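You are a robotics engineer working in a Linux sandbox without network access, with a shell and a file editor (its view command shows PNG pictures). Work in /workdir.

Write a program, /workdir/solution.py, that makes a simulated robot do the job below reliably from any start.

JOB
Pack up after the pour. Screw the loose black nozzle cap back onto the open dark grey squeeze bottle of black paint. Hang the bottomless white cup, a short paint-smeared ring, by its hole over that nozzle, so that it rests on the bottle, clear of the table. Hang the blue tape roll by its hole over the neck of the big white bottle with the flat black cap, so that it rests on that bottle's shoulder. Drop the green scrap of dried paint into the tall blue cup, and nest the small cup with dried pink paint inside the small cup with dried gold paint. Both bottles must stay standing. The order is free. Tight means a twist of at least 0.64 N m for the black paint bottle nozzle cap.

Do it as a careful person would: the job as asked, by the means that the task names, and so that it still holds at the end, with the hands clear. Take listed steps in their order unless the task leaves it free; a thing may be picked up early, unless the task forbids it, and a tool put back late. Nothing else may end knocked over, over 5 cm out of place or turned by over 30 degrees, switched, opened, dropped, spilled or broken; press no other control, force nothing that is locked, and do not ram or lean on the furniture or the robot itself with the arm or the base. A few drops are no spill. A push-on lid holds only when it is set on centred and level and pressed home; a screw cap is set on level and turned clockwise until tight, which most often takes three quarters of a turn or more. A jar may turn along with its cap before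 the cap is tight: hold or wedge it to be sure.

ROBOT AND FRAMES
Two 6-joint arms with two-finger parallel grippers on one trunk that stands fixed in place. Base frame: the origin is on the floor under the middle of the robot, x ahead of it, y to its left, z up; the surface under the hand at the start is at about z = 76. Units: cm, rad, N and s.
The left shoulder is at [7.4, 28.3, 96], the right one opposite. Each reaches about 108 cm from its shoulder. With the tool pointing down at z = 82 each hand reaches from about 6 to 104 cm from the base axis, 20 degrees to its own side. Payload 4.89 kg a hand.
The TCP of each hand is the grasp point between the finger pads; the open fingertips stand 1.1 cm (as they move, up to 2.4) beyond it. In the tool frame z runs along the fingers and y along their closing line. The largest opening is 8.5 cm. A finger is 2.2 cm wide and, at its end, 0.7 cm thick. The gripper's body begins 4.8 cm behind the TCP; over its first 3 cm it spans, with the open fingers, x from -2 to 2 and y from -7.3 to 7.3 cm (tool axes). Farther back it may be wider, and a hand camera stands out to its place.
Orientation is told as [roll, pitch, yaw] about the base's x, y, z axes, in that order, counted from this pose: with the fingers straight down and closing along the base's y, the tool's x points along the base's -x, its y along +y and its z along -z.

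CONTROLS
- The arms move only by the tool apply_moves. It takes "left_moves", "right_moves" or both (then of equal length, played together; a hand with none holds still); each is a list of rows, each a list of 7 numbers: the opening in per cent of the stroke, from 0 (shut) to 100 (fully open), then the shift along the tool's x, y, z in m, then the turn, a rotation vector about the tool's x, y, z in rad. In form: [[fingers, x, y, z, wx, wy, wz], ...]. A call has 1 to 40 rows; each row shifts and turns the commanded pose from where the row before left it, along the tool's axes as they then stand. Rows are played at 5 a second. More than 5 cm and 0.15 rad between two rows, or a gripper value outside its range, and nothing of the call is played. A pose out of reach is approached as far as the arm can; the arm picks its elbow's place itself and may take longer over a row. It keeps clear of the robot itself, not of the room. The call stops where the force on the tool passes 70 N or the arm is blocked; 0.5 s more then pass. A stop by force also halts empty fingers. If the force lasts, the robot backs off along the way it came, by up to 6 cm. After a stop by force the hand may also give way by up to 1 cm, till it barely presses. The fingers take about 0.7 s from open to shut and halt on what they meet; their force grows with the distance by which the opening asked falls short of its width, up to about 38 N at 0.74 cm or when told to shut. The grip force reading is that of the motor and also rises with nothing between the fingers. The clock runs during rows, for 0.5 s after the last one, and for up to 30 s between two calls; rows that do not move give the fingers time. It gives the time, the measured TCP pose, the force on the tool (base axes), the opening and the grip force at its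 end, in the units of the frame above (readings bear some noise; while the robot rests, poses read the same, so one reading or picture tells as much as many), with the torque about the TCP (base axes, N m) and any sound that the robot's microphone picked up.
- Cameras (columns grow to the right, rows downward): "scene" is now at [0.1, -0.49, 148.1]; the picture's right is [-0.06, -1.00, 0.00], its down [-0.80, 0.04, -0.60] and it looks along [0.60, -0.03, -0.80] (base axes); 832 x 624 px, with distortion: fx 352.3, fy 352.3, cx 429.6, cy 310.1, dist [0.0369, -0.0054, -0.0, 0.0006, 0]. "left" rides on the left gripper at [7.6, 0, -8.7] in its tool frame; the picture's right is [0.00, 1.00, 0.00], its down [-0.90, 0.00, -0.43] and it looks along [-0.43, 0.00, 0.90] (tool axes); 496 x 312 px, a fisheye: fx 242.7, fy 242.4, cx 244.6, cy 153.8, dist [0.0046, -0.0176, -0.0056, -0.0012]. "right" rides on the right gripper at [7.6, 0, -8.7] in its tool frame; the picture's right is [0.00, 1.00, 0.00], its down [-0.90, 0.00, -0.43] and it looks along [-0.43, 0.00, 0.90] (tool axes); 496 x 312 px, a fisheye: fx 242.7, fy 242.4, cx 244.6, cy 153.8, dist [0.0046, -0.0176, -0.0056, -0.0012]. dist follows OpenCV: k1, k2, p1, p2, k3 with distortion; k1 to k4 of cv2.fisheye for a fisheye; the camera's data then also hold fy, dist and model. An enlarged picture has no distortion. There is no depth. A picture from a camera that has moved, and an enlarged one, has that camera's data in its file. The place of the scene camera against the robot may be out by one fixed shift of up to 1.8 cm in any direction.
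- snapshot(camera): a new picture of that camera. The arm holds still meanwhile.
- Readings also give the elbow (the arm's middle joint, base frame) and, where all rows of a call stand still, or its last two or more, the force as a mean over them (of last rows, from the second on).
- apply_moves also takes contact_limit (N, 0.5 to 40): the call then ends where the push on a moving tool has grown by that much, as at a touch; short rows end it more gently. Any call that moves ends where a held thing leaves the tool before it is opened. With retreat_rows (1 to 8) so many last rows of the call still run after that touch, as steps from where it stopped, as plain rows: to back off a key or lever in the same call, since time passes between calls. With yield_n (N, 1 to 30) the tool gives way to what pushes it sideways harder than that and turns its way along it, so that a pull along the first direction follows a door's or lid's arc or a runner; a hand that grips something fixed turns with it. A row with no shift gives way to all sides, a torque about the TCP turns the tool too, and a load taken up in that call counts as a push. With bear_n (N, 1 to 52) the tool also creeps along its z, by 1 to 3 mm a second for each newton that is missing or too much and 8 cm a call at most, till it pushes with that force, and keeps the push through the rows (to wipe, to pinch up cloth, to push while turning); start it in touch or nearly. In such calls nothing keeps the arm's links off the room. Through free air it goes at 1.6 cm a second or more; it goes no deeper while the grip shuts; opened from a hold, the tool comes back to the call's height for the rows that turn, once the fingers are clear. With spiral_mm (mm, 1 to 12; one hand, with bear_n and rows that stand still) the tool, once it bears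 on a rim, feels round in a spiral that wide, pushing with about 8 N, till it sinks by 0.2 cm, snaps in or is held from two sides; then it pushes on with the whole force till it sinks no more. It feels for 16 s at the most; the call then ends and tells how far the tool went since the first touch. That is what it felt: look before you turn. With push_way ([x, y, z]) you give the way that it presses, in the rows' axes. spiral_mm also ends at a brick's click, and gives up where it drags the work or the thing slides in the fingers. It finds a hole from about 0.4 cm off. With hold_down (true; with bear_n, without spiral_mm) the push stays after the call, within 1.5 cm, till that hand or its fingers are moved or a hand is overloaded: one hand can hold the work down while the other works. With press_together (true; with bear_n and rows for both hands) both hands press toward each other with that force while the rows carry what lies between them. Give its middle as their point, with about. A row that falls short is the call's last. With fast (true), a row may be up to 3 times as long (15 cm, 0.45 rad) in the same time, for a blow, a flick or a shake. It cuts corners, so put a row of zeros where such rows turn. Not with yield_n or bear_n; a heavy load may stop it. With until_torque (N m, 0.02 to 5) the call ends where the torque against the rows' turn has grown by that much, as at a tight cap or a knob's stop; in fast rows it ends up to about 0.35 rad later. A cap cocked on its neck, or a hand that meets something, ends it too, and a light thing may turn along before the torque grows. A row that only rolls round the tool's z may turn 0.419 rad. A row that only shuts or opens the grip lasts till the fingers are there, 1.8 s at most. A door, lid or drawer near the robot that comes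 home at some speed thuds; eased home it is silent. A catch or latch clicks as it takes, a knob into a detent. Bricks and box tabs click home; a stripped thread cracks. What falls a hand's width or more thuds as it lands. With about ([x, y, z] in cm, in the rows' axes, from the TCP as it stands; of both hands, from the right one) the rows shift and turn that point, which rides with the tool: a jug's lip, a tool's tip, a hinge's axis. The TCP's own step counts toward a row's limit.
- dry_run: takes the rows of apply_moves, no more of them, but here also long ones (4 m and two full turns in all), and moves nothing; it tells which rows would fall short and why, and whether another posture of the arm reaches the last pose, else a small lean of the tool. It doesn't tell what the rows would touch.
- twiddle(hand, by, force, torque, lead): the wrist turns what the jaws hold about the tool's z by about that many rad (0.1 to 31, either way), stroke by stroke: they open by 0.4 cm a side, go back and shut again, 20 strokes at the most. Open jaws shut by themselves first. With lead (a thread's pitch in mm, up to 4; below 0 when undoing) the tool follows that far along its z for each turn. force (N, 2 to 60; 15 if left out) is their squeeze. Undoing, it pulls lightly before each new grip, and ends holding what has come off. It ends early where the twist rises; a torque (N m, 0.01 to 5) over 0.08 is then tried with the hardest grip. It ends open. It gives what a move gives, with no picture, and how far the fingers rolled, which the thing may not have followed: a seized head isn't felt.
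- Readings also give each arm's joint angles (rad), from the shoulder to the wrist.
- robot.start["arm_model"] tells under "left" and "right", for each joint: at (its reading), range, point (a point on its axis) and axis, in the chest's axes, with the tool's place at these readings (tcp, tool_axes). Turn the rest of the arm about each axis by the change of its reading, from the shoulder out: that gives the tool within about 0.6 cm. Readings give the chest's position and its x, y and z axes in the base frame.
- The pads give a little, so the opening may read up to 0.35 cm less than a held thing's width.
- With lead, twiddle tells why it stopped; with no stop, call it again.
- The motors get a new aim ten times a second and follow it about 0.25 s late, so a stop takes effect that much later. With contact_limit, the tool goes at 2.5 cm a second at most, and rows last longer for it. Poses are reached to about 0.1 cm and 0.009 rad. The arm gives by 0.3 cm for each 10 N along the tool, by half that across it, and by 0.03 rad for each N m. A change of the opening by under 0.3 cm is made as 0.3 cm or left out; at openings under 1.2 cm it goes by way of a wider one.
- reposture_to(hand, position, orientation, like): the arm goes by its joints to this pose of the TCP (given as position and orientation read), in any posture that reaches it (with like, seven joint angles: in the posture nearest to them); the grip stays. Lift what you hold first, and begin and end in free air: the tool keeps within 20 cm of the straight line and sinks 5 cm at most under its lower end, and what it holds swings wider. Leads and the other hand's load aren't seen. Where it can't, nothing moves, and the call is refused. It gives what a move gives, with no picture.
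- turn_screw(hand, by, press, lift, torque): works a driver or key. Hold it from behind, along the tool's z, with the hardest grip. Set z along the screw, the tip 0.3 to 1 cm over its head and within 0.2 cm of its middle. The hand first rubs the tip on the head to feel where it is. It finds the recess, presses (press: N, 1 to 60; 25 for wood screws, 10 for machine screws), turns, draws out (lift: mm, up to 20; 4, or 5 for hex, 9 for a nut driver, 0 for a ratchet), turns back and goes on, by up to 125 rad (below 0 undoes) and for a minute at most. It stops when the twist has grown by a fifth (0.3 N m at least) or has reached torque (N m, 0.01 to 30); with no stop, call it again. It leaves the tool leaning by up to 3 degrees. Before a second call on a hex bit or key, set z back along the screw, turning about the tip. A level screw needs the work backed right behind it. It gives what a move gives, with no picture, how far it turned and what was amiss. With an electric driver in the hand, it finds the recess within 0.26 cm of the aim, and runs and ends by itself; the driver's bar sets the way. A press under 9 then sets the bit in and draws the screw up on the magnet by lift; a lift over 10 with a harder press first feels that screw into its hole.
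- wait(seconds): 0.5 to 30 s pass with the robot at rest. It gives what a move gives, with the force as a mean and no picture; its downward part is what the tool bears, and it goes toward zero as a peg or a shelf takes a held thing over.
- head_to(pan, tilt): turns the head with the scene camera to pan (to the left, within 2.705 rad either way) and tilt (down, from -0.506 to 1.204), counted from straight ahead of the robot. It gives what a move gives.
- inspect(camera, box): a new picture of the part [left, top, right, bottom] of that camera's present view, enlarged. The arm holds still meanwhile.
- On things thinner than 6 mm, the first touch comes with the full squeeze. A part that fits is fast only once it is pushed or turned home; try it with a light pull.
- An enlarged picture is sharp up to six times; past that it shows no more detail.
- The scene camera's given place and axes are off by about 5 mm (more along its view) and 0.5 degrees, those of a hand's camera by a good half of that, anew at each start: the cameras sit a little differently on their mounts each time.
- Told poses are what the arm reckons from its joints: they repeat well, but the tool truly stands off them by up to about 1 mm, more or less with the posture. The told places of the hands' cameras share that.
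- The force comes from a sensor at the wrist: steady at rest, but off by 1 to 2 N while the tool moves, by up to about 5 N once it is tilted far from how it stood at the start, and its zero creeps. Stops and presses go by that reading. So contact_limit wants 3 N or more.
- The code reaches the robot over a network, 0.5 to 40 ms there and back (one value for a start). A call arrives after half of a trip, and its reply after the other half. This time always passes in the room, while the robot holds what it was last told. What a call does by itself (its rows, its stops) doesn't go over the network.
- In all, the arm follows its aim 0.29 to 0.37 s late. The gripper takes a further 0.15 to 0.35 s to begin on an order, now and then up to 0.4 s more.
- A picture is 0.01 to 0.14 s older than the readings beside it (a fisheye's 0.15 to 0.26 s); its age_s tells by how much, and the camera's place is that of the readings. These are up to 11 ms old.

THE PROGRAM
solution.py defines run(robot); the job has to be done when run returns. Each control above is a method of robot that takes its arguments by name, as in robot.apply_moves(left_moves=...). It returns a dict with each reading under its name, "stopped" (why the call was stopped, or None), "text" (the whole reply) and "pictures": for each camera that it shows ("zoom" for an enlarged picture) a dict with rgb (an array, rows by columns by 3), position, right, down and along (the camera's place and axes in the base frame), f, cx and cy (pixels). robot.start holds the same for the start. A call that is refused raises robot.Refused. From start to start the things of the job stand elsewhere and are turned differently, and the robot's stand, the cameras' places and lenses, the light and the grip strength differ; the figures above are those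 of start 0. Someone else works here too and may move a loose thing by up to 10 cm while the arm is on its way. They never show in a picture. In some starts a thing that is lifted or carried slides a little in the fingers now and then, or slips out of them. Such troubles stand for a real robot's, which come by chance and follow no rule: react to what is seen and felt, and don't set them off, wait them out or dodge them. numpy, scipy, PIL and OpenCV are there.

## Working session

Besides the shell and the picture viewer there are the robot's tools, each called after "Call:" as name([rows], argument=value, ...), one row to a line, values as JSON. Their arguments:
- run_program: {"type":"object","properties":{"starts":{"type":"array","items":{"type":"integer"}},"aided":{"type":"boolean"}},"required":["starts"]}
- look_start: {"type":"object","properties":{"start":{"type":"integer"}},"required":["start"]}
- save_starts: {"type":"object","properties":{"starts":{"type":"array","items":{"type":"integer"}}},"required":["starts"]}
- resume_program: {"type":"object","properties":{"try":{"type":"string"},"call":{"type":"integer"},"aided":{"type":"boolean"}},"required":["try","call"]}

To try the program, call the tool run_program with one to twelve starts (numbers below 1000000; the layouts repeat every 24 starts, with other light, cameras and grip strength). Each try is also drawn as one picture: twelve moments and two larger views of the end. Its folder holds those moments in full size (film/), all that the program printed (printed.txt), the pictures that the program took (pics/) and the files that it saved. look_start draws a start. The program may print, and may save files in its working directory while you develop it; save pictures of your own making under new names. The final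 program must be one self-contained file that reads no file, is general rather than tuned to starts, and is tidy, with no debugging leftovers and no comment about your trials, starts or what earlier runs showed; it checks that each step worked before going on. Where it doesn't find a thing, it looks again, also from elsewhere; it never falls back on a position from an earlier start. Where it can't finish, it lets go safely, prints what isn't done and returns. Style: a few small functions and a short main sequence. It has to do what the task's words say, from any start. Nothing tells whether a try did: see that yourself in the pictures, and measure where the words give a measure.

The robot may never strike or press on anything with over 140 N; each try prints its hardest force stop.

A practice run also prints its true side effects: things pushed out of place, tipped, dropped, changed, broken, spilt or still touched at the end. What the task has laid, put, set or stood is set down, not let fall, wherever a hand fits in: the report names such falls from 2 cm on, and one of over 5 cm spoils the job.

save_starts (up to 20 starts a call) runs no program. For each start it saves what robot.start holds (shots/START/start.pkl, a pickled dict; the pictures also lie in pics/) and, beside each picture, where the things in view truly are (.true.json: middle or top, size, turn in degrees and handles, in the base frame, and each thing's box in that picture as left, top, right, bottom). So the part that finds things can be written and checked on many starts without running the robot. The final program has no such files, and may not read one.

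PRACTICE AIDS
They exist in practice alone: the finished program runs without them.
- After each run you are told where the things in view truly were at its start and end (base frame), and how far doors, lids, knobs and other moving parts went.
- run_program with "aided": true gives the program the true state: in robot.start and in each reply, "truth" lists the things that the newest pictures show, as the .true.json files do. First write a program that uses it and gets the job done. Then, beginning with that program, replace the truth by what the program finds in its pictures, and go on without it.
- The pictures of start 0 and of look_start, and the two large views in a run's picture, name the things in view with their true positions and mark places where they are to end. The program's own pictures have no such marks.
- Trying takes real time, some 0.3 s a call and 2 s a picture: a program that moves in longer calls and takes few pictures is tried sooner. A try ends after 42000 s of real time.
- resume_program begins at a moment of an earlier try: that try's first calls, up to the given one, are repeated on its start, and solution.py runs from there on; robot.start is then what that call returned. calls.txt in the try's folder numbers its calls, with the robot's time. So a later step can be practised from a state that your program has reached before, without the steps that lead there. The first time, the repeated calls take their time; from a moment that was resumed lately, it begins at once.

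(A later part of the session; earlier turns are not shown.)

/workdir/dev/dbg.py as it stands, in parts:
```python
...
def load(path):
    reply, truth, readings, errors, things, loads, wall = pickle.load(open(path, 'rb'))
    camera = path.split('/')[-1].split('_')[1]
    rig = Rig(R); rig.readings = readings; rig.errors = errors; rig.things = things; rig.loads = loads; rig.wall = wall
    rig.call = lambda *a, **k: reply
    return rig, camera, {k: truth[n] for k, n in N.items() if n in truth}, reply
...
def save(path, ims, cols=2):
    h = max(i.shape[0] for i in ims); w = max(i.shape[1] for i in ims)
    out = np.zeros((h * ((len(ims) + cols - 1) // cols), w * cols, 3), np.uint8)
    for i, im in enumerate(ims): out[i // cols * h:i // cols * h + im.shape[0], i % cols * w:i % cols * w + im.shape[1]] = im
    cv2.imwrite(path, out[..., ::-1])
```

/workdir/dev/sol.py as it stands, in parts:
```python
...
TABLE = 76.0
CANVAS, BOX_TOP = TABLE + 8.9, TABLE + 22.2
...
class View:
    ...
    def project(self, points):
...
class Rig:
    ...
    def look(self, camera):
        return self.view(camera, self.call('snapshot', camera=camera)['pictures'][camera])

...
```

```bash
cd /workdir && sed -n 420,975p dev/sol.py
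```

```text
def to_hand(hand_pose, pose):
    axes = axes_of(hand_pose)
    return np.r_[(pose[:3] - hand_pose[:3]) @ axes, pose[3:] @ axes]


class Rig:
    """The robot, with what is known of its cameras and of the things around it."""

    def __init__(self, robot):
        self.robot, self.readings = robot, dict(robot.start)
        self.errors = {camera: np.zeros(6) for camera in ('scene', *SIDE)}
        self.opening = dict.fromkeys(SIDE, 8.5)
        self.things, self.loads = {}, {}
        self.wall, self.backdrop, self.tight = np.inf, None, False

    def call(self, name, **arguments):
        try:
            reply = getattr(self.robot, name)(**arguments)
        except self.robot.Refused as refusal:
            raise Trouble(f'{name} was refused: {refusal}') from refusal
        self.readings.update(reply)
        return reply

    def pose(self, hand):
        """The hand's pose, its yaw counted the way that the wrist is wound."""
        pose, joints = np.r_[self.readings[hand + '_position'], self.readings[hand + '_orientation']], self.readings[hand + '_joint angles']
        pose[5] += 2 * np.pi * round((SIDE[hand] * (joints[6] - joints[0]) - pose[5]) / (2 * np.pi))
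        return pose

    def width(self, hand):
        return self.readings[hand + '_gripper_width']

    def view(self, camera, picture):
        view = View(camera, picture, self.errors[camera])
        if camera in SIDE:
            for block in hand_blocks(self.width(camera))[:6]:
                view.hide(self.pose(camera)[:3] + block @ axes_of(self.pose(camera)).T)
        return view

    def look(self, camera):
        return self.view(camera, self.call('snapshot', camera=camera)['pictures'][camera])

    def zoom(self, view, point):
        """An enlarged view of what lies round a point."""
        size = np.array(view.free.shape[::-1])
        corner = np.clip(np.array(view.project(point)) - 0.2 * size, 0, 0.6 * size)
        box = np.r_[corner, corner + 0.4 * size].astype(int).tolist()
        return self.view(view.camera, self.call('inspect', camera=view.camera, box=box)['pictures']['zoom'])

    def rows(self, hand, way):
        axes = axes_of(way)
        shifts = np.einsum('nij,ni->nj', axes[:-1], np.diff(way[:, :3], axis=0)) / 100
        turns = Rotation.from_matrix(axes[:-1].transpose(0, 2, 1) @ axes[1:]).as_rotvec()
        return np.c_[np.full(len(turns), self.opening[hand] / 8.5 * 100), shifts, turns].tolist()

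    def move(self, hand, poses, touch=None, step=4.0):
        """Go through the poses; tells whether the hand got there without a touch of that many N."""
        rows = self.rows(hand, between([self.pose(hand), *poses], step))
        for i in range(0, len(rows), 40):
            stop = self.call('apply_moves', **{hand + '_moves': rows[i:i + 40]}, **({'contact_limit': touch} if touch else {}))['stopped']
            if stop and touch and 'as much as was asked' in stop:
                return False
            if stop:
                raise Trouble(stop)
        if np.linalg.norm((self.pose(hand) - poses[-1])[:3]) > 2:
            raise Trouble(f'the {hand} hand fell short')
        return True

    def fingers(self, hand, opening):
        self.opening[hand] = min(opening, 8.5)
        self.call('apply_moves', **{hand + '_moves': self.rows(hand, np.array([self.pose(hand)] * 3))})

    def reaches(self, hand, poses):
        rows = self.rows(hand, between([self.pose(hand), *poses], 25, 0.8))
        return 'every row is in reach' in self.call('dry_run', **{hand + '_moves': rows[:40]})['text']

    def gaps(self, points, spared=None, cups_tall=False):
        """How far each point is from the box's wall and from the things, but for those at the spared place."""
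        gaps = np.maximum(np.abs(points[..., 0] - self.wall - 1.5) - 1.5, points[..., 2] - BOX_TOP)
        for kind, pose in self.things.items():
            if spared is None or np.linalg.norm(pose[:2] - spared[:2]) > 2.5:
                _, top, radius = bounds(kind, pose)
                beside = np.hypot(points[..., 0] - pose[0], points[..., 1] - pose[1]) - radius
                above = -np.inf if cups_tall and kind in CUPS else points[..., 2] - top
                gaps = np.minimum(gaps, np.maximum(beside, above))
        return gaps

    def room(self, hand, poses, opening, spared=None):
        """For each pose, the smallest gap that the hand, its load and the arm leave."""
        points = np.vstack(hand_blocks(opening))
        if hand in self.loads:
            points = np.vstack([points, surface(*self.loads[hand])[::2].reshape(-1, 3)])
        gaps = self.gaps(poses[:, None, :3] + points @ axes_of(poses).transpose(0, 2, 1), spared)
        return np.minimum(gaps.min(1), self.gaps(arm_shape(hand, poses)[1], spared).min(1) - 4.3)

    def route(self, hand, goal):
        """A short way to the goal that clears everything and carries no load over an open cup."""
        start, routes = self.pose(hand), []
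        aside = np.r_[np.cross(unit((goal - start)[:3] * [1, 1, 0]), UP), 0, 0, 0]
        for rise in (0, 4, 8, 13, 19, 26, 34):
            height = max(start[2], goal[2]) + rise
            for early, bow, late in ((0, 0, 1), (0.4, 0, 1), (0, 0, 0.6), (0, 13, 1), (0, -13, 1)):
                tops = [start + share * (goal - start) for share in (early, 0.5, late)]
                tops = [top + (height - top[2]) * LIFT + bow * aside * (i == 1) for i, top in enumerate(tops)]
                way = between([start, *tops, goal], 3, 0.3)
                cost = 20 * np.maximum(3 - self.room(hand, way, max(self.opening[hand], self.width(hand))), 0) ** 2
                cost += np.linalg.norm(np.diff(way[:, :3], axis=0, prepend=way[:1, :3]), axis=1) + 10 * arm_shape(hand, way)[2]
                if hand in self.loads:
                    cost += 2 * np.maximum(5 - self.gaps(way[:, :3], goal, cups_tall=True), 0)
                routes.append((-cost.sum(), [*tops, goal]))
        return best_of(routes)[1]

    def travel(self, hand, goal):
        self.move(hand, self.route(hand, goal))

    def park(self, *hands):
        for hand in hands:
            home = np.array([40, 52 * SIDE[hand], TABLE + 38, 0, 0, 0])
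            if np.linalg.norm(self.pose(hand) - home) > 1:
                self.travel(hand, home)

    def choose(self, hands, poses, costs, opening, spared, floor):
        """The cheapest hand and pose that has room, also on the way in, and is in reach."""
        options, body = [], np.vstack(hand_blocks(opening)[4:])
        height = (poses[:, None, :3] + body @ axes_of(poses).transpose(0, 2, 1))[..., 2].min(1) - floor
        for hand in hands:
            heading, arm, strain = arm_shape(hand, poses)
            twist = (poses[:, 5] - heading + np.pi) % (2 * np.pi) - np.pi
            room = [self.room(hand, backed(poses, back), opening, spared) for back in (0, 3, 6, 10)]
            room = np.min([*room, height, arm[..., 2].min(1) - TABLE - 5], 0)
            total = costs + np.maximum(2 - room, 0) ** 2 + strain + 0.25 * twist ** 2
            total += 0.03 * np.abs(arm[:, 0, 1] - 42 * SIDE[hand])
            for i in np.flatnonzero((room > -0.3) & (np.abs(twist) < 2.9) & np.isfinite(costs)):
                options.append((total[i], hand, np.r_[poses[i, :5], heading[i] + twist[i]]))
        for _, hand, pose in sorted(options, key=lambda option: option[0])[:25]:
            if self.reaches(hand, [*self.route(hand, backed(pose, 10)), pose]):
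                return hand, pose
        raise Cramped('no hand has room or reach')


# ---------------------------------------------------------------- finding

def overview(rig):
    """A view from the head with the known things left out; notes which of them have been moved."""
    rig.park(*SIDE)
    view = rig.look('scene')
    rig.wall = box_front(view)
    for kind in filter(rig.things.__contains__, SHAPES):
        if track(view, kind, rig.things[kind], 1)[0] < SEEN / 2:
            score, pose = track(view, kind, rig.things[kind], 11)
            if score > SURE:
                rig.things[kind] = pose
        view.hide_thing(kind, rig.things[kind])
    return view


def close_views(rig, into_box):
    """Views of the table from above, taken with the hands, with the known things left out."""
    for x, y in [(12, 15), (12, -5)] * into_box + [(-2, 22), (-2, -18), (-2, 2), (-18, 30), (-18, -20)]:
        hand = 'left' if y >= 0 else 'right'
        rig.park(*set(SIDE) - {hand})
        rig.opening[hand] = 8.5
        rig.travel(hand, np.array([rig.wall + x, y, TABLE + 34, 0, 0, 0]))
        view = rig.look(hand)
        view.hide_things(rig.things)
        yield view


def open_places(rig, view):
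    """A test for places where a lost thing may lie: changed since the backdrop was taken, or hidden from the head."""
    bare = view.unchanged(rig.backdrop)

    def possible(places):
        u, v = np.int32(view.project(places))
        way = places - view.place
        walled = (places[:, 0] > rig.wall) & (view.place[2] + way[:, 2] / way[:, 0] * (rig.wall - view.place[0]) < BOX_TOP + 1)
        return walled | (bare[v.clip(0, len(bare) - 1), u.clip(0, bare.shape[1] - 1)] == 0)
    return possible


def hunt(rig, view, kind, possible):
    """Score and pose of a thing: standing anywhere or, given a test of places, also fallen there."""
    fallen = possible is not None
    areas = [((rig.wall - 33, -62), (rig.wall - 2, 62), TABLE)] if fallen or kind != 'ring' else []
    if kind == 'ring':
        areas.append(((rig.wall + 12, -30), (rig.wall + 52, 40), CANVAS))
        areas += [((rig.wall + 3, -35), (rig.wall + 35, 45), TABLE + 0.5)] * fallen
    return best_of(search(view, kind, low, high, rests(kind, level, fallen), possible) for low, high, level in areas)


def confirm(rig, view, kind, pose, fallen):
    """Score and pose of a thing in an enlarged view of the place where it seems to be."""
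    view = rig.zoom(view, pose[:3])
    view.hide_things(rig.things)
    return loosen(view, kind, track(view, kind, pose, 1.5, rests(kind, bounds(kind, pose)[0], fallen)))


def survey(rig, wanted, lost=False):
    """Find the wanted things: from the head and, while one is in doubt, from above with the hands."""
    best = dict.fromkeys(wanted, (SEEN, None))
    for kind in wanted:
        rig.things.pop(kind, None)
    first = overview(rig)
    possible = open_places(rig, first) if lost else None
    rig.backdrop = rig.backdrop if lost else first
    for view in chain([first], close_views(rig, 'ring' in wanted)):
        for kind in filter(lambda kind: kind not in rig.things, 2 * wanted):
            score, pose = hunt(rig, view, kind, possible)
            if score > SEEN / 2:
                view.hide_thing(kind, pose)
                match = (score, pose) if score > SURE and not lost else confirm(rig, view, kind, pose, lost)
                best[kind] = best_of([best[kind], match])
            if best[kind][0] > LIKELY:
                rig.things[kind] = best[kind][1]
        if all(kind in rig.things for kind in wanted):
            break
    rig.things.update({kind: pose for kind, (score, pose) in best.items() if score > SEEN})


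def relocate(rig, view, kind):
    """Score and pose of a thing where it was last seen, or as far from there as someone may have moved it."""
    pose = rig.things[kind]
    if kind in FALLEN and pose[5] < 0.97:
        return track(view, kind, pose, 1.5, rests(kind, bounds(kind, pose)[0]))
    match = track(view, kind, pose, 1)
    if match[0] > SURE:
        return match
    view.hide_things({other: place for other, place in rig.things.items() if np.linalg.norm((place - pose)[:2]) > 4})
    moved = track(view, kind, pose, 11)
    return moved if moved[0] > max(match[0] + 0.03, LIKELY) else match


def adjust(rig, sightings):
    """Fit the cameras' errors and the things' places to all the rays along which things were seen."""
    kinds, cameras = sorted({kind for _, _, kind, _ in sightings}), list(rig.errors)
    old = np.array([rig.errors[camera] for camera in cameras])
    likely = np.array([[1.2] * 3 + [0.01] * 3] + [[0.25, 0.25, 0.4] + [0.006] * 3] * 2)

    def misses(values):
        changes, places, out = values[:18].reshape(3, 6), values[18:].reshape(-1, 2), []
        for camera, view, kind, pose in sightings:
            change = changes[cameras.index(camera)]
            ray = (np.r_[places[kinds.index(kind)], pose[2]] - view.place) @ view.axes - change[:3]
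            out.append(np.cross(ray - np.cross(change[3:], ray), unit((pose[:3] - view.place) @ view.axes)) / 0.08)
        return np.r_[np.ravel(out), ((old + changes) / likely).ravel()]

    start = np.r_[np.zeros(18), np.ravel([rig.things[kind][:2] for kind in kinds])]
    values = least_squares(misses, least_squares(misses, start, loss='soft_l1').x, loss='cauchy', f_scale=2).x
    rig.errors = dict(zip(cameras, old + values[:18].reshape(3, 6)))
    for kind, place in zip(kinds, values[18:].reshape(-1, 2)):
        rig.things[kind][:2] = place


def calibrate(rig):
    """Look at the same things from several sides, to learn how each camera truly sits."""
    views, (x, y) = [('scene', rig.look('scene'))], rig.things['black'][:2]
    for hand in SIDE:
        for back, yaw in ((0, -np.pi / 2), (14, 0), (0, np.pi / 2)):
            rig.travel(hand, np.array([x - back, y, TABLE + 28, 0, 0, yaw]))
            views.append((hand, rig.look(hand)))
        rig.park(hand)
    for radius in (5, 0.5):
        sightings = []
        for camera, view in views:
            view.correct(rig.errors[camera])
            for kind, pose in rig.things.items():
                score, found = track(view, kind, pose, radius)
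                if score > LIKELY:
                    sightings.append((camera, view, kind, found))
        adjust(rig, sightings)


# ---------------------------------------------------------------- handling

def pitch_to_right(axes):
    """The pitch at which a hand holds upright what has these axes in it."""
    return np.arctan2(axes[..., 0], -axes[..., 2])


def grasps(kind, pose, pitches):
    """Poses in which a hand can take the thing, and what speaks against each."""
    grip, axis = GRIPS[kind], np.cross(pose[3:], UP) if kind == 'scrap' else pose[3:]
    poses = hand_turns(pitches, 15, np.arctan2(axis[1], axis[0]) if abs(axis[2]) < 0.98 else 0)
    axes = axes_of(poses)
    slant = {'scrap': poses[:, 4], 'black': poses[:, 4] - poses[0, 4]}.get(kind, pitch_to_right(axis @ axes))
    back = tips(grip.width) - grip.depth - 0.6 * np.sin(slant[:, None]) ** 2
    poses[:, :3] = pose[:3] + grip.along * pose[3:] - grip.aside * axes[..., 1] - back * axes[..., 2]
    lowest = (poses[:, None, :3] + hand_blocks(grip.width)[0] @ axes.transpose(0, 2, 1))[..., 2].min(1)
    poses[:, 2] += np.maximum(bounds(kind, pose)[0] + 0.05 - lowest, 0)
    skew, slant = np.abs(axes[..., 1] @ axis), np.abs(slant) / grip.slant
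    return poses, np.where((skew < 0.28) & (slant < 1), 30 * skew ** 2 + 4 * slant, np.inf)


def approach(rig, kind, hands, pitches):
    """Bring an open hand round a thing, looking again on the way in; tells which hand."""
    for _ in range(5):
        pose = rig.things[kind]
        floor = TABLE if kind == 'black' else bounds(kind, pose)[0]
        hand, grasp = rig.choose(hands, *grasps(kind, pose, pitches), GRIPS[kind].wide, pose, floor)
        rig.park(*set(hands) - {hand})
        rig.opening[hand] = GRIPS[kind].wide
        rig.travel(hand, backed(grasp, 10))
        for back in (4, 0, 0):
            view = rig.look(hand)
            score, seen = loosen(view, kind, relocate(rig, view, kind))
            if score < SEEN:
                break
            shift, turned = seen[:3] - rig.things[kind][:3], abs(seen[3:] @ pose[3:]) < 0.97
            rig.things[kind], grasp = seen, grasp + np.r_[shift, 0, 0, 0]
            if turned or np.linalg.norm(shift) > (1.2 if back else 0.7) or not rig.move(hand, [backed(grasp, back)], 4, 0.5):
                break
        else:
            return hand
        rig.move(hand, [backed(rig.pose(hand), max(10 - (grasp - rig.pose(hand))[:3] @ axes_of(grasp)[:, 2], 0))])
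        if score < SEEN:
            raise Trouble(f'lost sight of the {kind}')
    raise Trouble(f'could not get round the {kind}')


def pick(rig, kind, hands=tuple(SIDE), pitches=PITCHES):
    """Take a thing and lift it; tells in which hand."""
    hand = approach(rig, kind, hands, pitches)
    rig.fingers(hand, GRIPS[kind].tight)
    rig.loads[hand] = kind, to_hand(rig.pose(hand), rig.things.pop(kind))
    if not holds(rig, hand):
        raise Trouble(f'the fingers missed the {kind}')
    rig.move(hand, [rig.pose(hand) + 6 * LIFT], step=2)
    return hand


def holds(rig, hand):
    return hand in rig.loads and rig.width(hand) > 0.5 and rig.readings[hand + '_gripper_force'] > 0.9


def see_load(rig, hand):
    """Measure how the load sits in the fingers; returns the view with the load left out."""
    view, (kind, held), axes = rig.look(hand), rig.loads[hand], axes_of(rig.pose(hand)).T
    pose = to_world(rig.pose(hand), held)
    if kind == 'scrap':
        score, pose = track(view, kind, pose, 1)
    else:
        spread = np.block([[axes * [[0.5], [0.1], [0.5]], 0 * axes], [0 * axes, axes * [[0.03], [0.15], [0.03]]]])
        give = 1 - rig.width(hand) / GRIPS[kind].width if GRIPS[kind].tight else 0
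        squeeze = np.eye(3) - give * np.outer(axes[1], axes[1])
        fits = [view.refine(kind, pose, size * spread, squeeze) for size in (0.2, 0.5, 1, 1, 1.5, 2)]
        score, pose = max(fits, key=lambda fit: fit[0] - 0.04 * np.linalg.norm(fit[1][:3] - pose[:3]))
    if score < SEEN:
        raise Trouble(f'the {kind} is not seen in the fingers')
    rig.loads[hand] = kind, to_hand(rig.pose(hand), pose)
    view.hide_thing(kind, pose)
    return view


def placings(rig, hand, middle, yaws):
    """Poses of the hand that bring its load's middle there, as upright as the hand can hold it."""
    kind, held = rig.loads[hand]
    pitch = 0 if kind == 'scrap' else np.clip(pitch_to_right(held[3:]), -0.8, 0.8)
    poses = np.array([(0, 0, 0, 0, pitch, yaw) for yaw in yaws])
    poses[:, :3] = middle - axes_of(poses) @ held[:3]
    return poses


def let_go(rig, hand, opening):
    kind, held = rig.loads.pop(hand)
    rig.things[kind] = to_world(rig.pose(hand), held)
    rig.fingers(hand, opening)
    rig.move(hand, [rig.pose(hand) + 8 * LIFT], step=2)


def deliver(rig, hand):
    """Set the load on or into the thing where it belongs."""
    kind = rig.loads[hand][0]
    goal = GOALS[kind]
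    for _ in range(5):
        base = rig.things[goal.base]
        poses = placings(rig, hand, np.r_[base[:2], TABLE + goal.height], np.radians(range(0, 360, 15)))
        pose = rig.choose([hand], poses, 0 * poses[:, 0], goal.release, base, TABLE)[1]
        rig.travel(hand, pose + 8 * LIFT + goal.ahead * np.array([np.cos(pose[5]), np.sin(pose[5]), 0, 0, 0, 0]))
        view = see_load(rig, hand)
        score, seen = relocate(rig, view, goal.base)
        if score < SEEN:
            raise Trouble(f'lost sight of the {goal.base}')
        rig.things[goal.base] = seen
        if np.linalg.norm(seen[:2] - base[:2]) > 1.5:
            continue
        pose = placings(rig, hand, np.r_[seen[:2], TABLE + goal.height], [pose[5]])[0]
        rig.move(hand, [pose + 7 * LIFT], step=2)
        if rig.move(hand, [pose + 1.6 * LIFT], 3, 0.5):
            rig.move(hand, [pose], 3, 0.3)
        if kind == 'cap' and goal.play < rig.pose(hand)[2] - pose[2] < 1.6:
            rig.call('apply_moves', **{hand + '_moves': [[0] * 7] * 5}, bear_n=10, spiral_mm=5)
        if rig.pose(hand)[2] < pose[2] + goal.play:
            return let_go(rig, hand, goal.release)
        rig.move(hand, [pose + 8 * LIFT], step=2)
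    raise Trouble(f'the {kind} would not go down')


def crowding(rig, spots, spared=None):
    """What speaks against a thing lying at each spot of the table: other things and the table's edges."""
    outside = np.abs(spots[:, :2] - [rig.wall - 17, rig.things['black'][1]]) - [8, 32]
    return 3 * np.maximum(outside, 0).sum(1) - np.minimum(rig.gaps(spots, spared), 10)


def put_down(rig, hand):
    """Set the load on a free patch of the table, as upright as the hand can turn it; the cap goes on the left."""
    kind, held = rig.loads[hand]
    sides = rig.things['black'][1] + np.arange(20 if kind == 'cap' else -32, 33, 4)
    spots = np.array([(rig.wall - back, y, 0) for back in (23, 19, 15, 11) for y in sides])
    costs = crowding(rig, spots) + 0.03 * np.linalg.norm(spots[:, :2] - rig.pose(hand)[:2], axis=1)
    poses = np.vstack([placings(rig, hand, spot, np.radians(range(0, 360, 30))) for spot in spots])
    poses[:, 2] += TABLE - bounds(kind, to_world(poses[0], held))[0]
    pose = rig.choose([hand], poses, np.repeat(costs, 12), GOALS[kind].release, None, TABLE)[1]
    rig.travel(hand, pose + 5 * LIFT)
    rig.move(hand, [pose], 3, 0.4)
    let_go(rig, hand, GOALS[kind].release)


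def nudge(rig, kind):
    """Push a thing that no hand can take toward free table, with shut fingers."""
    pose, ways, turns = rig.things[kind], leaning([90]), hand_turns((-55, -40, -20, 0), 30)
    foot, _, radius = bounds(kind, pose)
    if foot > TABLE + 0.4:
        raise Trouble(f'the {kind} can be neither taken nor pushed')
    costs = crowding(rig, pose[:3] + 6 * ways, pose) + 5 * np.maximum(radius - rig.gaps(pose[:3] + 3 * ways, pose), 0)
    turns[:, :3] = np.r_[pose[:2], TABLE + 0.15] - axes_of(turns) @ [-1.1, 0, tips(0)]
    pushes = np.repeat(np.c_[ways, 0 * ways], len(turns), 0)
    poses = np.tile(turns, (len(ways), 1)) - (radius + 2.3) * pushes
    room = np.min([rig.room(hand, poses + far * pushes, 0, pose) for hand in SIDE for far in (3.5, 7)], 0)
    costs = np.repeat(costs, len(turns)) + np.where(room > 0, np.maximum(2 - room, 0) ** 2, np.inf)
    hand, start = rig.choose(SIDE, poses, costs, 0, None, TABLE)
    push = pushes[np.abs(poses - start)[:, :5].sum(1).argmin()]
    rig.park(*set(SIDE) - {hand})
    rig.fingers(hand, 0)
    rig.travel(hand, backed(start, 10))
    if rig.move(hand, [start], 5, 0.5):
        rig.move(hand, [start + 7 * push], 8, 0.4)
    rig.move(hand, [backed(rig.pose(hand), 10)], step=2)


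def free_hands(rig):
    """After trouble: set down what is still held, open the hands and draw them back."""
    rig.call('wait', seconds=1.5)
    for hand in sorted(SIDE, key=lambda hand: -rig.pose(hand)[2]):
        with noting(f'the load of the {hand} hand'):
            if holds(rig, hand):
                rig.move(hand, [rig.pose(hand) + 4 * LIFT], step=2)
                put_down(rig, hand)
        rig.loads.pop(hand, None)
        with noting(f'drawing the {hand} hand back'):
            if rig.pose(hand)[2] < TABLE + 33:
                rig.fingers(hand, rig.width(hand) + 2)
                rig.move(hand, [backed(rig.pose(hand), 8)], 5, 0.5)
        with noting(f'parking the {hand} hand'):
            rig.park(hand)


def in_place(rig, kind):
    goal, pose = GOALS[kind], rig.things[kind]
    miss = pose[:3] - np.r_[rig.things[goal.base][:2], TABLE + goal.height]
    return np.linalg.norm(miss) < goal.play + 0.3 and abs(pose[5]) > np.cos(goal.play / 3.5)


def arrived(rig, kind):
    """Look whether a thing is where it belongs, in a cup from above; if it sits askew there, note how."""
    goal = GOALS[kind]
    rig.things.pop(kind, None)
    view = overview(rig)
    middle = np.r_[rig.things[goal.base][:2], TABLE + goal.height]
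    if goal.base in CUPS:
        hand = 'left' if middle[1] > 0 else 'right'
        rig.opening[hand] = 8.5
        rig.travel(hand, np.r_[middle + [goal.ahead + 2, 0, 14], 0, 0, 0])
        view = rig.look(hand)
    else:
        view = rig.zoom(view, middle)
    if kind == 'scrap':
        return search_scrap(view, middle[:2], middle[:2], TABLE + 1.2)[0] > SEEN / 2
    score, pose = track(view, kind, np.r_[middle, UP], goal.play)
    if score < LIKELY:
        askew = [(0, 0, middle[2] + rise, *axis) for rise in (0.7, 2, 3.3) for axis in leaning((20, 40, 60))]
        askew = loosen(view, kind, track(view, kind, np.r_[middle, UP], 2, askew))
        score, pose = askew if askew[0] > max(score + 0.1, LIKELY) else (score, pose)
    if score > SEEN:
        rig.things[kind] = pose
    return score > SEEN and in_place(rig, kind)


def screw_on(rig):
    """Hold the black bottle with the right hand; set the cap on it and turn it tight with the left."""
    approach(rig, 'black', ['right'], (-65, -55))
    rig.fingers('right', GRIPS['black'].tight)
    if not in_place(rig, 'cap'):
        deliver(rig, pick(rig, 'cap', ['left'], [0]))
    grasp = np.r_[rig.things['cap'][:2], TABLE + GOALS['cap'].height + 0.1, 0, 0, 0]
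    rig.opening['left'] = GRIPS['cap'].wide
    rig.travel('left', grasp + 8 * LIFT)
    if not rig.move('left', [grasp], 4, 0.5):
        raise Trouble('the fingers met the cap')
    reply = rig.call('twiddle', hand='left', by=12, force=20, torque=0.85, lead=3)
    rig.tight = 'torque asked for' in reply['text']
    for hand in SIDE:
        rig.fingers(hand, 8.5)
        rig.move(hand, [backed(rig.pose(hand), 10)], step=2)
        rig.park(hand)


def shift(rig, kind):
    """Take a thing to where it belongs, or first to where it stands upright and free."""
    if kind == 'cap' and rig.things[kind][5] > 0.97:
        try:
            return screw_on(rig)
        except Cramped:
            free_hands(rig)
    try:
        hand = pick(rig, kind)
    except Cramped:
        return nudge(rig, kind)
    if kind == 'cap' or kind != 'scrap' and abs(pitch_to_right(rig.loads[hand][1][3:])) > 0.82:
        return put_down(rig, hand)
    return deliver(rig, hand)


def bring(rig, kind):
    """Do one part of the job, over again after trouble; tells whether it is done."""
    for attempt in range(9):
        try:
            if attempt == 0 or kind not in rig.things:
                survey(rig, [kind], lost=attempt > 0)
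            if kind not in rig.things or GOALS[kind].base not in rig.things:
                return False
            shift(rig, kind)
        except Trouble as trouble:
            print(f'Trouble with the {kind}: {trouble}.')
            free_hands(rig)
        if arrived(rig, kind) and (rig.tight or kind != 'cap'):
            return True
    return False


def run(robot):
    rig, undone = Rig(robot), list(GOALS)
    try:
        rig.call('head_to', pan=0, tilt=0.9)
        survey(rig, [kind for kind in SHAPES if kind not in ('ring', 'scrap')])
        calibrate(rig)
        for kind in GOALS:
            if GOALS[kind].base not in undone and bring(rig, kind):
                undone.remove(kind)
        rig.park(*SIDE)
    except Trouble as trouble:
        print(f'Giving up: {trouble}.')
        free_hands(rig)
    print('Not done: ' + ', '.join(undone) if undone else 'All done.')
```

```bash
cd /workdir && cat dev/harness.py dev/build.sh dev/drops.py dev/show.sh dev/ed.py dev/dbg.py; ls; ls dev; cat dev/x_scrap.py; cat dev/t_nudge.py
```

```text
# ======== practice harness (not part of the final program) ========
import sys, time, pickle, functools, traceback
_LOG = open('log.txt', 'w', buffering=1); _DEPTH = [0]; _T = {}; _CALLS = [0]; _RIG = []
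_N = {'black':'black paint bottle','ring':'bottomless plastic cup','tape':'masking tape','white':'bottle of titanium white acrylic','scrap':'dried paint skin','blue':'blue rinsing cup','pink':'used cup with dried pink paint','gold':'used cup with dried gold paint','cap':'black paint bottle nozzle cap'}
def _f(x):
    if isinstance(x, (Rig, View)): return ''
    if isinstance(x, np.ndarray): return '[' + ' '.join(f'{a:.2f}' for a in x.ravel()) + ']' if x.size <= 8 else f'<{x.shape}>'
    if isinstance(x, (tuple, list)): return '(' + ','.join(_f(a) for a in x[:8]) + ')'
    if isinstance(x, (float, np.floating)): return f'{x:.2f}'
    return str(x)
def _say(*a): print('  ' * _DEPTH[0] + ' '.join(str(b) for b in a), file=_LOG)
def _err(kind, pose):
    t = _T.get(_N.get(kind))
    if t is None or pose is None: return ''
    d = pose[:3] - t['centre']; return f"ERR {_f(d)} tilt {np.degrees(np.arccos(np.clip(pose[5],-1,1))):.0f}/{t['tilt']}"
def _trace(name, quiet=False):
    fn = globals()[name]
    @functools.wraps(fn)
    def g(*a, **k):
        if not quiet: _say(f'{name}', _f([b for b in a if not isinstance(b, (Rig, View))]), f"#{_CALLS[0]} t={_RIG[0].readings['time']:.0f}" if _RIG else '')
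        _DEPTH[0] += not quiet
        try: r = fn(*a, **k)
        except Exception as e: _say('!!', name, repr(e)); raise
        finally: _DEPTH[0] -= not quiet
        if quiet: _say(name, a[1] if name == 'loosen' else a[2], _f(r), _err(a[1] if name == 'loosen' else a[2], r[1]))
        elif name == 'see_load': k_, h_ = a[0].loads[a[1]]; _say('  held', _f(h_), _err(k_, to_world(a[0].pose(a[1]), h_)))
        elif name == 'calibrate':
            for c, e in a[0].errors.items(): _say('  cam', c, _f(e[:3]), _f(np.degrees(e[3:])))
            for k_, p in a[0].things.items(): _say('  ', k_, _f(p[:3]), _err(k_, p))
        elif r is not None: _say('  ->', _f(r))
        return r
    globals()[name] = g
for _n in 'survey calibrate nudge approach pick see_load deliver put_down free_hands arrived bring screw_on let_go'.split(): _trace(_n)
for _n in 'hunt loosen confirm'.split(): _trace(_n, True)
_track0 = track
def track(view, kind, pose, radius, others=()):
    r = _track0(view, kind, pose, radius, others)
    if sys._getframe(1).f_code.co_name not in ('calibrate', 'overview'): _say('track', kind, radius, _f(r), _err(kind, r[1]))
    return r
_call0 = Rig.call
def _call(self, name, **a):
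    if not _RIG: _RIG.append(self)
    r = _call0(self, name, **a); _CALLS[0] += 1
    for t in r.get('truth', []) or []: _T[t['name']] = t
    hand = a.get('hand') or ('left' if 'left_moves' in a else 'right')
    if name in ('snapshot', 'inspect'):
        pickle.dump((r, dict(_T), {k: v for k, v in self.readings.items() if k not in ('pictures', 'truth')}, self.errors, self.things, self.loads, self.wall), open(f'c{_CALLS[0]:03d}_{a["camera"]}_{sys._getframe(2).f_code.co_name}.pkl', 'wb'))
    elif name == 'dry_run':
        if 'every row' not in r['text']: _say('dry', r['text'][:110].replace('\n', ' '))
    elif name in ('apply_moves', 'twiddle'):
        _say(f'#{_CALLS[0]}', sys._getframe(1).f_code.co_name, hand, _f(self.pose(hand)), 'w', self.width(hand), r[hand + '_gripper_force'], 'F', r[hand + '_wrist_force'], (r['stopped'] or '')[:60],
             *[l[:90] for l in r['text'].split('\n') if not l.startswith(('left', 'right', 'chest', 'head', 'time', 'stopped: the force on the tool ch'))])
    return r
Rig.call = _call
_choose0 = Rig.choose
def _choose(self, *a):
    r = _choose0(self, *a); _say('choose', _f(r), 'room', _f(self.room(r[0], r[1][None], a[3], a[4])), 'wall', _f(self.wall)); return r
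Rig.choose = _choose
_run0 = run
def run(robot):
    t0, c0 = time.time(), time.process_time()
    try: _run0(robot)
    except Exception: traceback.print_exc(file=_LOG); raise
    finally: _say('real', round(time.time() - t0), 'cpu', round(time.process_time() - c0), 'robot', _RIG[0].readings['time'])
#!/bin/sh
# build.sh [kinds to drop, comma separated] [seed]
cd /workdir
cat dev/sol.py dev/harness.py > solution.py
if [ -n "$1" ]; then echo "DROPKINDS = '$1'.split(','); DROPSEED = ${2:-0}" >> solution.py; cat dev/drops.py >> solution.py; fi
python3 -m py_compile solution.py

# ---- forced drops (practice only)
_DROP = set(DROPKINDS); _DR = []
_travel0 = Rig.travel
def _travel(self, hand, goal):
    kind = self.loads[hand][0] if hand in self.loads else None
    if kind in _DROP and sys._getframe(1).f_code.co_name == 'deliver':
        if not _DR: _DR.append(np.random.default_rng(int(self.robot.start['pictures']['scene']['rgb'].astype(int).sum()) + DROPSEED))
        _DROP.discard(kind)
        way = between([self.pose(hand), *self.route(hand, goal)], 2)
        n = int(_DR[0].integers(1, len(way)))
        self.move(hand, list(way[1:n + 1]))
        was = self.opening[hand]
        self.fingers(hand, self.width(hand) + 1.5); self.call('wait', seconds=0.6); self.fingers(hand, was)
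        _say('FORCED DROP', kind, n, len(way), _f(self.pose(hand)))
        raise Trouble('forced drop')
    return _travel0(self, hand, goal)
Rig.travel = _travel
#!/bin/sh
# condensed log: show.sh rundir [from] [to]
grep -v -E "^ *(#[0-9]+ move .* F \[[^]]*\] *(stops so far.*)?$|loosen|dry )" $1/log.txt | sed -e 's/ 0.00 0.00 1.00\]/]/; s/-0.00/0/g; s/0\.00/0/g; s/ tilt 0\/0//; s/stopped in row [0-9]* ([a-z]* hand): the force on the tool changed.*/TOUCH/' | sed -e "s/ stops so far.*//" | cut -c1-170 | sed -n "${2:-1},${3:-400}p"
P='/workdir/dev/sol.py'
class E:
    def __init__(e,p=P): e.p=p; e.s=open(p).read()
    def rep(e,a,b):
        assert e.s.count(a)==1,(e.s.count(a),a); e.s=e.s.replace(a,b)
    def block(e,start,end,new):
        i=e.s.index(start); j=e.s.index(end,i+1) if end else len(e.s); e.s=e.s[:i]+new+e.s[j:]
    def func(e,name,new):
        import re
        m=re.search(r'^( *)def '+name+r'\(',e.s,re.M); ind=m.group(1)
        n=re.compile(r'\n+(?='+(ind+r'(def |@)|' if ind else '')+r'[^ \n])').search(e.s,m.end())
        e.s=e.s[:m.start()]+new.strip('\n')+(e.s[n.start():] if n else '\n')
    def save(e): open(e.p,'w').write(e.s)
import sys, pickle, numpy as np, cv2, glob
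sys.path.insert(0, '/workdir/dev')
import sol
from sol import *
N = {'black':'black paint bottle','ring':'bottomless plastic cup','tape':'masking tape','white':'bottle of titanium white acrylic','scrap':'dried paint skin','blue':'blue rinsing cup','pink':'used cup with dried pink paint','gold':'used cup with dried gold paint','cap':'black paint bottle nozzle cap'}
class R:
    start = {}
def load(path):
    reply, truth, readings, errors, things, loads, wall = pickle.load(open(path, 'rb'))
    camera = path.split('/')[-1].split('_')[1]
    rig = Rig(R); rig.readings = readings; rig.errors = errors; rig.things = things; rig.loads = loads; rig.wall = wall
    rig.call = lambda *a, **k: reply
    return rig, camera, {k: truth[n] for k, n in N.items() if n in truth}, reply
def draw(view, items, scale=2):
    im = cv2.resize(view.picture['rgb'], None, fx=scale, fy=scale, interpolation=cv2.INTER_CUBIC)
    for kind, pose, col in items:
        way = unit(view.place - pose[:3]); axis = pose[3:]; d = np.linalg.norm(view.place - pose[:3])
        side = unit(np.cross(axis, way + 1e-6)); fr = np.stack([np.cross(side, axis), side, axis])
        pts, n, _ = template(kind, float(np.arcsin(np.clip(way @ axis, -1, 1))), float(d))
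        u, v = view.project(pose[:3] + pts[:n] @ fr)
        for a, b in zip(u, v): cv2.circle(im, (int((a + .5) * scale), int((b + .5) * scale)), 1, col, -1)
    return im
def save(path, ims, cols=2):
    h = max(i.shape[0] for i in ims); w = max(i.shape[1] for i in ims)
    out = np.zeros((h * ((len(ims) + cols - 1) // cols), w * cols, 3), np.uint8)
    for i, im in enumerate(ims): out[i // cols * h:i // cols * h + im.shape[0], i % cols * w:i % cols * w + im.shape[1]] = im
    cv2.imwrite(path, out[..., ::-1])
__pycache__
dev
pics
runs
shots
solution.py
start0
tab.py
aided1.py
build.sh
cal0.pkl
cal1.pkl
calib.py
data.py
dbg.py
drops.py
ed.py
harness.py
kin.py
lib0.py
mont.py
odd.py
shape.py
show.sh
sol.py
sol_v0.py
sol_v1.py
t_col.py
t_false.py
t_load.py
t_nudge.py
vis.py
x_scrap.py

def run(robot):
    rig = Rig(robot); rig.call('head_to', pan=0, tilt=0.9); rig.park(*SIDE); rig.look('scene')
    g = np.random.default_rng(int(robot.start['pictures']['scene']['rgb'].astype(int).sum()))
    home = None
    for i in range(18):
        t = _T[_N['scrap']]; c = np.array(t['centre']); yaw = np.radians(t['yaw'])
        if home is None: home = c.copy()
        margin = (-0.08, 0.02, 0.15)[i % 3]; slow = i // 3 % 2
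        off = g.uniform(-0.4, 0.4), g.uniform(-0.15, 0.15), g.normal(0, 0.06)
        y = (yaw + off[2]) % np.pi - np.pi / 2 
        y = y if y < 0.7 else y - np.pi
        pose = np.r_[c[:2], TABLE + margin + tips(4.2), 0, 0, y]
        pose[:3] += axes_of(pose) @ [off[0], off[1], 0]
        rig.opening['left'] = 6.6
        try:
            rig.move('left', [pose + 8 * LIFT]); rig.move('left', [pose], 4, 0.5)
            if slow:
                rig.opening['left'] = 3.9
                r = rig.call('apply_moves', left_moves=[[w / 8.5 * 100] + [0] * 6 for w in (5.6, 5.1, 4.7, 4.3, 3.9, 3.9)])
            else:
                rig.opening['left'] = 3.9
                r = rig.call('apply_moves', left_moves=[[3.9 / 8.5 * 100] + [0] * 6] * 2)
            s = f"m {margin} slow {slow} off {off[0]:.2f} tilt {t['tilt']} rise {rig.pose('left')[2] - pose[2]:.2f} w {rig.width('left')} g {r['left_gripper_force']} Fz {r['left_wrist_force'][2]} {(r['stopped'] or '')[30:75]}"
            try: rig.move('left', [pose + 6 * LIFT], step=2); s += ' up ' + str(rig.readings['left_gripper_force'])
            except Trouble as e: s += ' LOST'
            _say('RES', s)
            put = np.r_[home[:2], pose[2] + (0.3 if i != 8 else 9), 0, 0 if i != 8 else 0.7, -1.5 + g.uniform(-0.6, 0.6)]
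            rig.move('left', [put + 5 * LIFT, put])
        except Trouble as e: _say('RES', 'trouble', e)
        rig.fingers('left', 6.6); rig.move('left', [np.r_[home[:2], 90, 0, 0, -1.5]]); rig.look('left')
import sys; sys.path.insert(0,'/workdir/dev')
from dbg import *
import time
f=sorted(glob.glob('/workdir/runs/018_start11/c*_scene_overview.pkl'))[-1]
rig,cam,T,reply=load(f)
base={k:v.copy() for k,v in rig.things.items()}
rig.reaches=lambda *a: True; rig.route=lambda h,g:[g]; rig.fingers=lambda *a: None; rig.park=lambda *a: None; rig.travel=lambda *a: None
moves=[]
rig.move=lambda h,p,*a,**k: moves.append(p[-1]) or True
g=np.random.default_rng(1)
P=lambda x,y,z: np.array([x,y,z,0,0,1.])
for kind,centre in (('ring',(52,0)),('cap',(47,8)),('scrap',(48,13)),('pink',(39,-17)),('tape',(48,-25))):
    things={k:base[k] for k in ('black','white','blue','gold')}
    if kind in('cap','scrap'): things.update(pink=P(39,-8,79),tape=P(45,-37,77.2))
    if kind=='pink': things.update(tape=P(45,-37,77.2))
    res=[]
    while len(res)<30:
        rs=rests(kind,TABLE); tilt=np.round(rs[:,5],2); t=g.choice(np.unique(tilt)); pose=rs[g.choice(np.flatnonzero(tilt==t))].copy()
        pose[:2]=centre+g.normal(0,8,2)
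        if kind=='scrap': a=g.uniform(0,6.3); pose[3:5]=np.cos(a),np.sin(a)
        rig.things=dict(things)
        def clear(p): return rig.gaps(surface(kind,p)).min()>-(0.8 if abs(p[0]-52)+abs(p[1]-15)<9 else 0) and 31<p[0]<rig.wall-2
        if not clear(pose): continue
        path=[pose[:2].round()]
        for n in range(6):
            rig.things=dict(things,**{kind:pose})
            try: rig.choose(SIDE,*grasps(kind,pose,PITCHES),GRIPS[kind].wide,pose,TABLE); res.append(n); break
            except Cramped: pass
            moves.clear()
            try: nudge(rig,kind)
            except Trouble: res.append('X'); print(kind,'stuck',path,pose[3:].round(1)); break
            d=(moves[1]-moves[0])[:3]; d=d-1.4*unit(d); rig.things=dict(things)
            for s in range(10):
                if clear(pose+np.r_[d/10,0,0,0]): pose=pose+np.r_[d/10,0,0,0]
            path.append(pose[:2].round())
        else: res.append('L'); print(kind,'loop',path,pose[3:].round(1))
    print(kind,''.join(map(str,res)),flush=True)
```

```bash
cd /workdir && ls runs | tr '\n' ' '; ls runs/020_start25; cat > dev/v1.py <<'E'
import sys; sys.path.insert(0,'/workdir/dev')
from dbg import *
ims=[]
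for d in ('020_start25','020_start22'):
    f=sorted(glob.glob(f'/workdir/runs/{d}/c*_scene_overview.pkl'))[0]
    rig,cam,T,reply=load(f); v=rig.look('scene'); im=v.picture['rgb'].copy()
    x=T['black']['centre'][0]+12.1; y0=T['black']['centre'][1]
    for z in (TABLE,BOX_TOP):
        for y in range(-40,41,4):
            u,w=v.project(np.array([x,y+y0,z])); cv2.circle(im,(int(u),int(w)),1,(255,0,0),-1)
    ims.append(im)
save('/workdir/pics/a.png',ims)
E
python3 dev/v1.py
```

```text
011_start10 011_start11 011_start12 011_start13 011_start14 011_start15 011_start16 011_start17 011_start23 011_start7 011_start8 011_start9 015_start0 016_start1 016_start2 016_start3 016_start4 016_start5 016_start6 017_start1 017_start3 017_start4 017_start7 017_start8 017_start9 018_start10 018_start11 018_start12 018_start13 019_start10 019_start3 020_start14 020_start15 020_start16 020_start17 020_start18 020_start19 020_start20 020_start21 020_start22 020_start23 020_start24 020_start25 c004_scene_overview.pkl
c005_scene_confirm.pkl
c006_scene_confirm.pkl
c007_scene_confirm.pkl
c008_scene_confirm.pkl
c010_left_close_views.pkl
c011_left_confirm.pkl
c012_left_confirm.pkl
c013_left_confirm.pkl
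c014_left_confirm.pkl
c017_right_close_views.pkl
c018_right_confirm.pkl
c019_right_confirm.pkl
c020_right_confirm.pkl
c021_right_confirm.pkl
c024_left_close_views.pkl
c025_left_confirm.pkl
c026_left_confirm.pkl
c027_left_confirm.pkl
c028_left_confirm.pkl
c030_left_close_views.pkl
c031_left_confirm.pkl
c032_left_confirm.pkl
c033_left_confirm.pkl
c034_left_confirm.pkl
c037_right_close_views.pkl
c038_right_confirm.pkl
c039_right_confirm.pkl
c040_right_confirm.pkl
c041_right_confirm.pkl
c042_scene_calibrate.pkl
calls.txt
film
film.png
log.txt
pics
printed.txt
solution.py
```

View /workdir/pics/a.png

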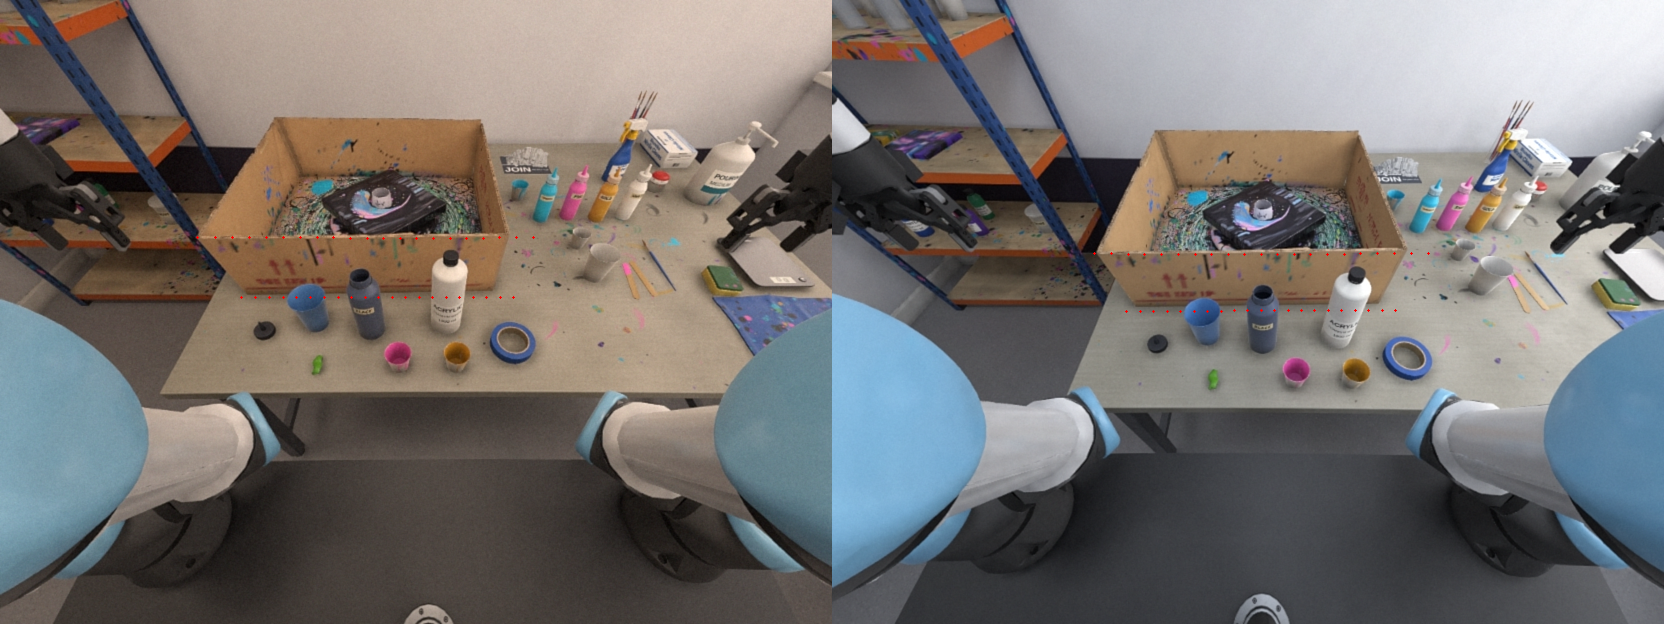

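```bash
cd /workdir && python3 - <<'E'
import json,glob
f=glob.glob('shots/0/pics/*scene*.true.json'); print(f)
t=json.load(open(f[0]))
for x in (t if isinstance(t,list) else t.get('things',t)):
    print(x)
E
cat dev/data.py
```

```text
['shots/0/pics/000_scene.true.json']
{'name': 'black paint bottle', 'centre': [40.0, 10.0, 86.4], 'size': [7.5, 7.5, 20.8], 'yaw': -90.0, 'tilt': 0, 'foot_top_z': [76.0, 96.8], 'box': [346, 296, 392, 374]}
{'name': 'bottomless plastic cup', 'centre': [85.0, 10.0, 86.8], 'size': [6.7, 6.7, 3.9], 'yaw': -90.0, 'tilt': 0, 'foot_top_z': [84.9, 88.8], 'box': [366, 189, 390, 214]}
{'name': 'masking tape', 'centre': [35.0, -27.0, 77.2], 'size': [11.2, 11.2, 2.5], 'yaw': -90.0, 'tilt': 0, 'foot_top_z': [76.0, 78.5], 'box': [514, 345, 569, 397]}
{'name': 'bottle of titanium white acrylic', 'centre': [42.0, -10.0, 88.4], 'size': [8.0, 8.0, 24.8], 'yaw': -90.0, 'tilt': 0, 'foot_top_z': [76.0, 100.8], 'box': [444, 277, 490, 362]}
{'name': 'dried paint skin', 'centre': [28.9, 21.9, 76.6], 'size': [5.0, 3.1, 1.3], 'yaw': 0.0, 'tilt': 0, 'foot_top_z': [76.0, 77.3], 'box': [309, 395, 321, 421]}
{'name': 'blue rinsing cup', 'centre': [42.0, 25.0, 81.5], 'size': [8.9, 8.7, 11.0], 'yaw': -90.0, 'tilt': 0, 'foot_top_z': [76.0, 87.0], 'box': [276, 313, 325, 367]}
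{'name': 'used cup with dried pink paint', 'centre': [29.0, 2.0, 79.0], 'size': [6.3, 6.1, 6.1], 'yaw': -90.0, 'tilt': 0, 'foot_top_z': [76.0, 82.1], 'box': [394, 377, 426, 414]}
{'name': 'used cup with dried gold paint', 'centre': [29.0, -12.0, 79.0], 'size': [6.3, 6.1, 6.1], 'yaw': -90.0, 'tilt': 0, 'foot_top_z': [76.0, 82.1], 'box': [464, 374, 496, 410]}
{'name': 'titanium white acrylic cap', 'centre': [42.0, -10.0, 100.3], 'size': [3.4, 3.4, 1.6], 'yaw': -90.0, 'tilt': 0, 'foot_top_z': [99.5, 101.1], 'box': [461, 270, 480, 289]}
{'name': 'black paint bottle nozzle cap', 'centre': [39.0, 38.0, 78.3], 'size': [5.1, 5.1, 4.6], 'yaw': -90.0, 'tilt': 0, 'foot_top_z': [76.0, 80.6], 'box': [236, 357, 263, 381]}
import pickle,glob,sys,numpy as np,cv2
sys.path.insert(0,'/workdir/dev')
N={'black':'black paint bottle','ring':'bottomless plastic cup','tape':'masking tape','white':'bottle of titanium white acrylic','scrap':'dried paint skin','blue':'blue rinsing cup','pink':'used cup with dried pink paint','gold':'used cup with dried gold paint','cap':'black paint bottle nozzle cap'}
def load(f):
    rep,T=pickle.load(open(f,'rb')); pic=list(rep['pictures'].values())[0]
    now={t['name']:t for t in rep.get('truth',[])}
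    return pic,{k:now[v] for k,v in N.items() if v in now}
def centre(k,t):
    c=np.array(t['centre'],float)
    if k=='white': c[2]+=0.15
    if k=='ring': c[2]-=0.05
    return c
def grid(ims,out,cols=4,w=496,h=312):
    rows=(len(ims)+cols-1)//cols; W=np.zeros((rows*h,cols*w,3),np.uint8)
    for i,im in enumerate(ims):
        s=min(w/im.shape[1],h/im.shape[0]); im=cv2.resize(im,None,fx=s,fy=s,interpolation=cv2.INTER_AREA if s<1 else cv2.INTER_CUBIC)[:h,:w]
        W[i//cols*h:i//cols*h+im.shape[0],i%cols*w:i%cols*w+im.shape[1]]=im
    cv2.imwrite(out,W[...,::-1])
def tool_of(pic):
    C=np.array([pic['right'],pic['down'],pic['along']]).T
    M=np.array([[0,1,0],[-.9015,0,-.4327],[-.4327,0,.9015]]).T
    R=C@M.T; return pic['position']-R@[7.6,0,-8.7],R
OPEN={'cap':(7.2,5.08),'skin':(6.6,4.2),'pink':(8.5,5.95),'tape':(4.5,1.95),'ring':(8.5,5.75),'blk':(8.5,8.5)}
def hand_view(f,err=np.zeros(6)):
    import vis
    pic,T=load(f); v=vis.View(pic,err); tag=f.split('/')[-1][5:-4]; p,R=tool_of(pic)
    w=OPEN.get(tag.split('_')[-1],(6,6))[int('shut' in tag or 'carry' in tag)]
    if 'done' in tag: w={'cap':7.5,'skin':5.2,'pink':7.5,'tape':2.5,'ring':8.5}[tag.split('_')[-1]]
    for b in vis.hand_blocks(w)[:6]: v.hide(p+vis.lattice(b)@R.T)
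    return v,T,p,R
```

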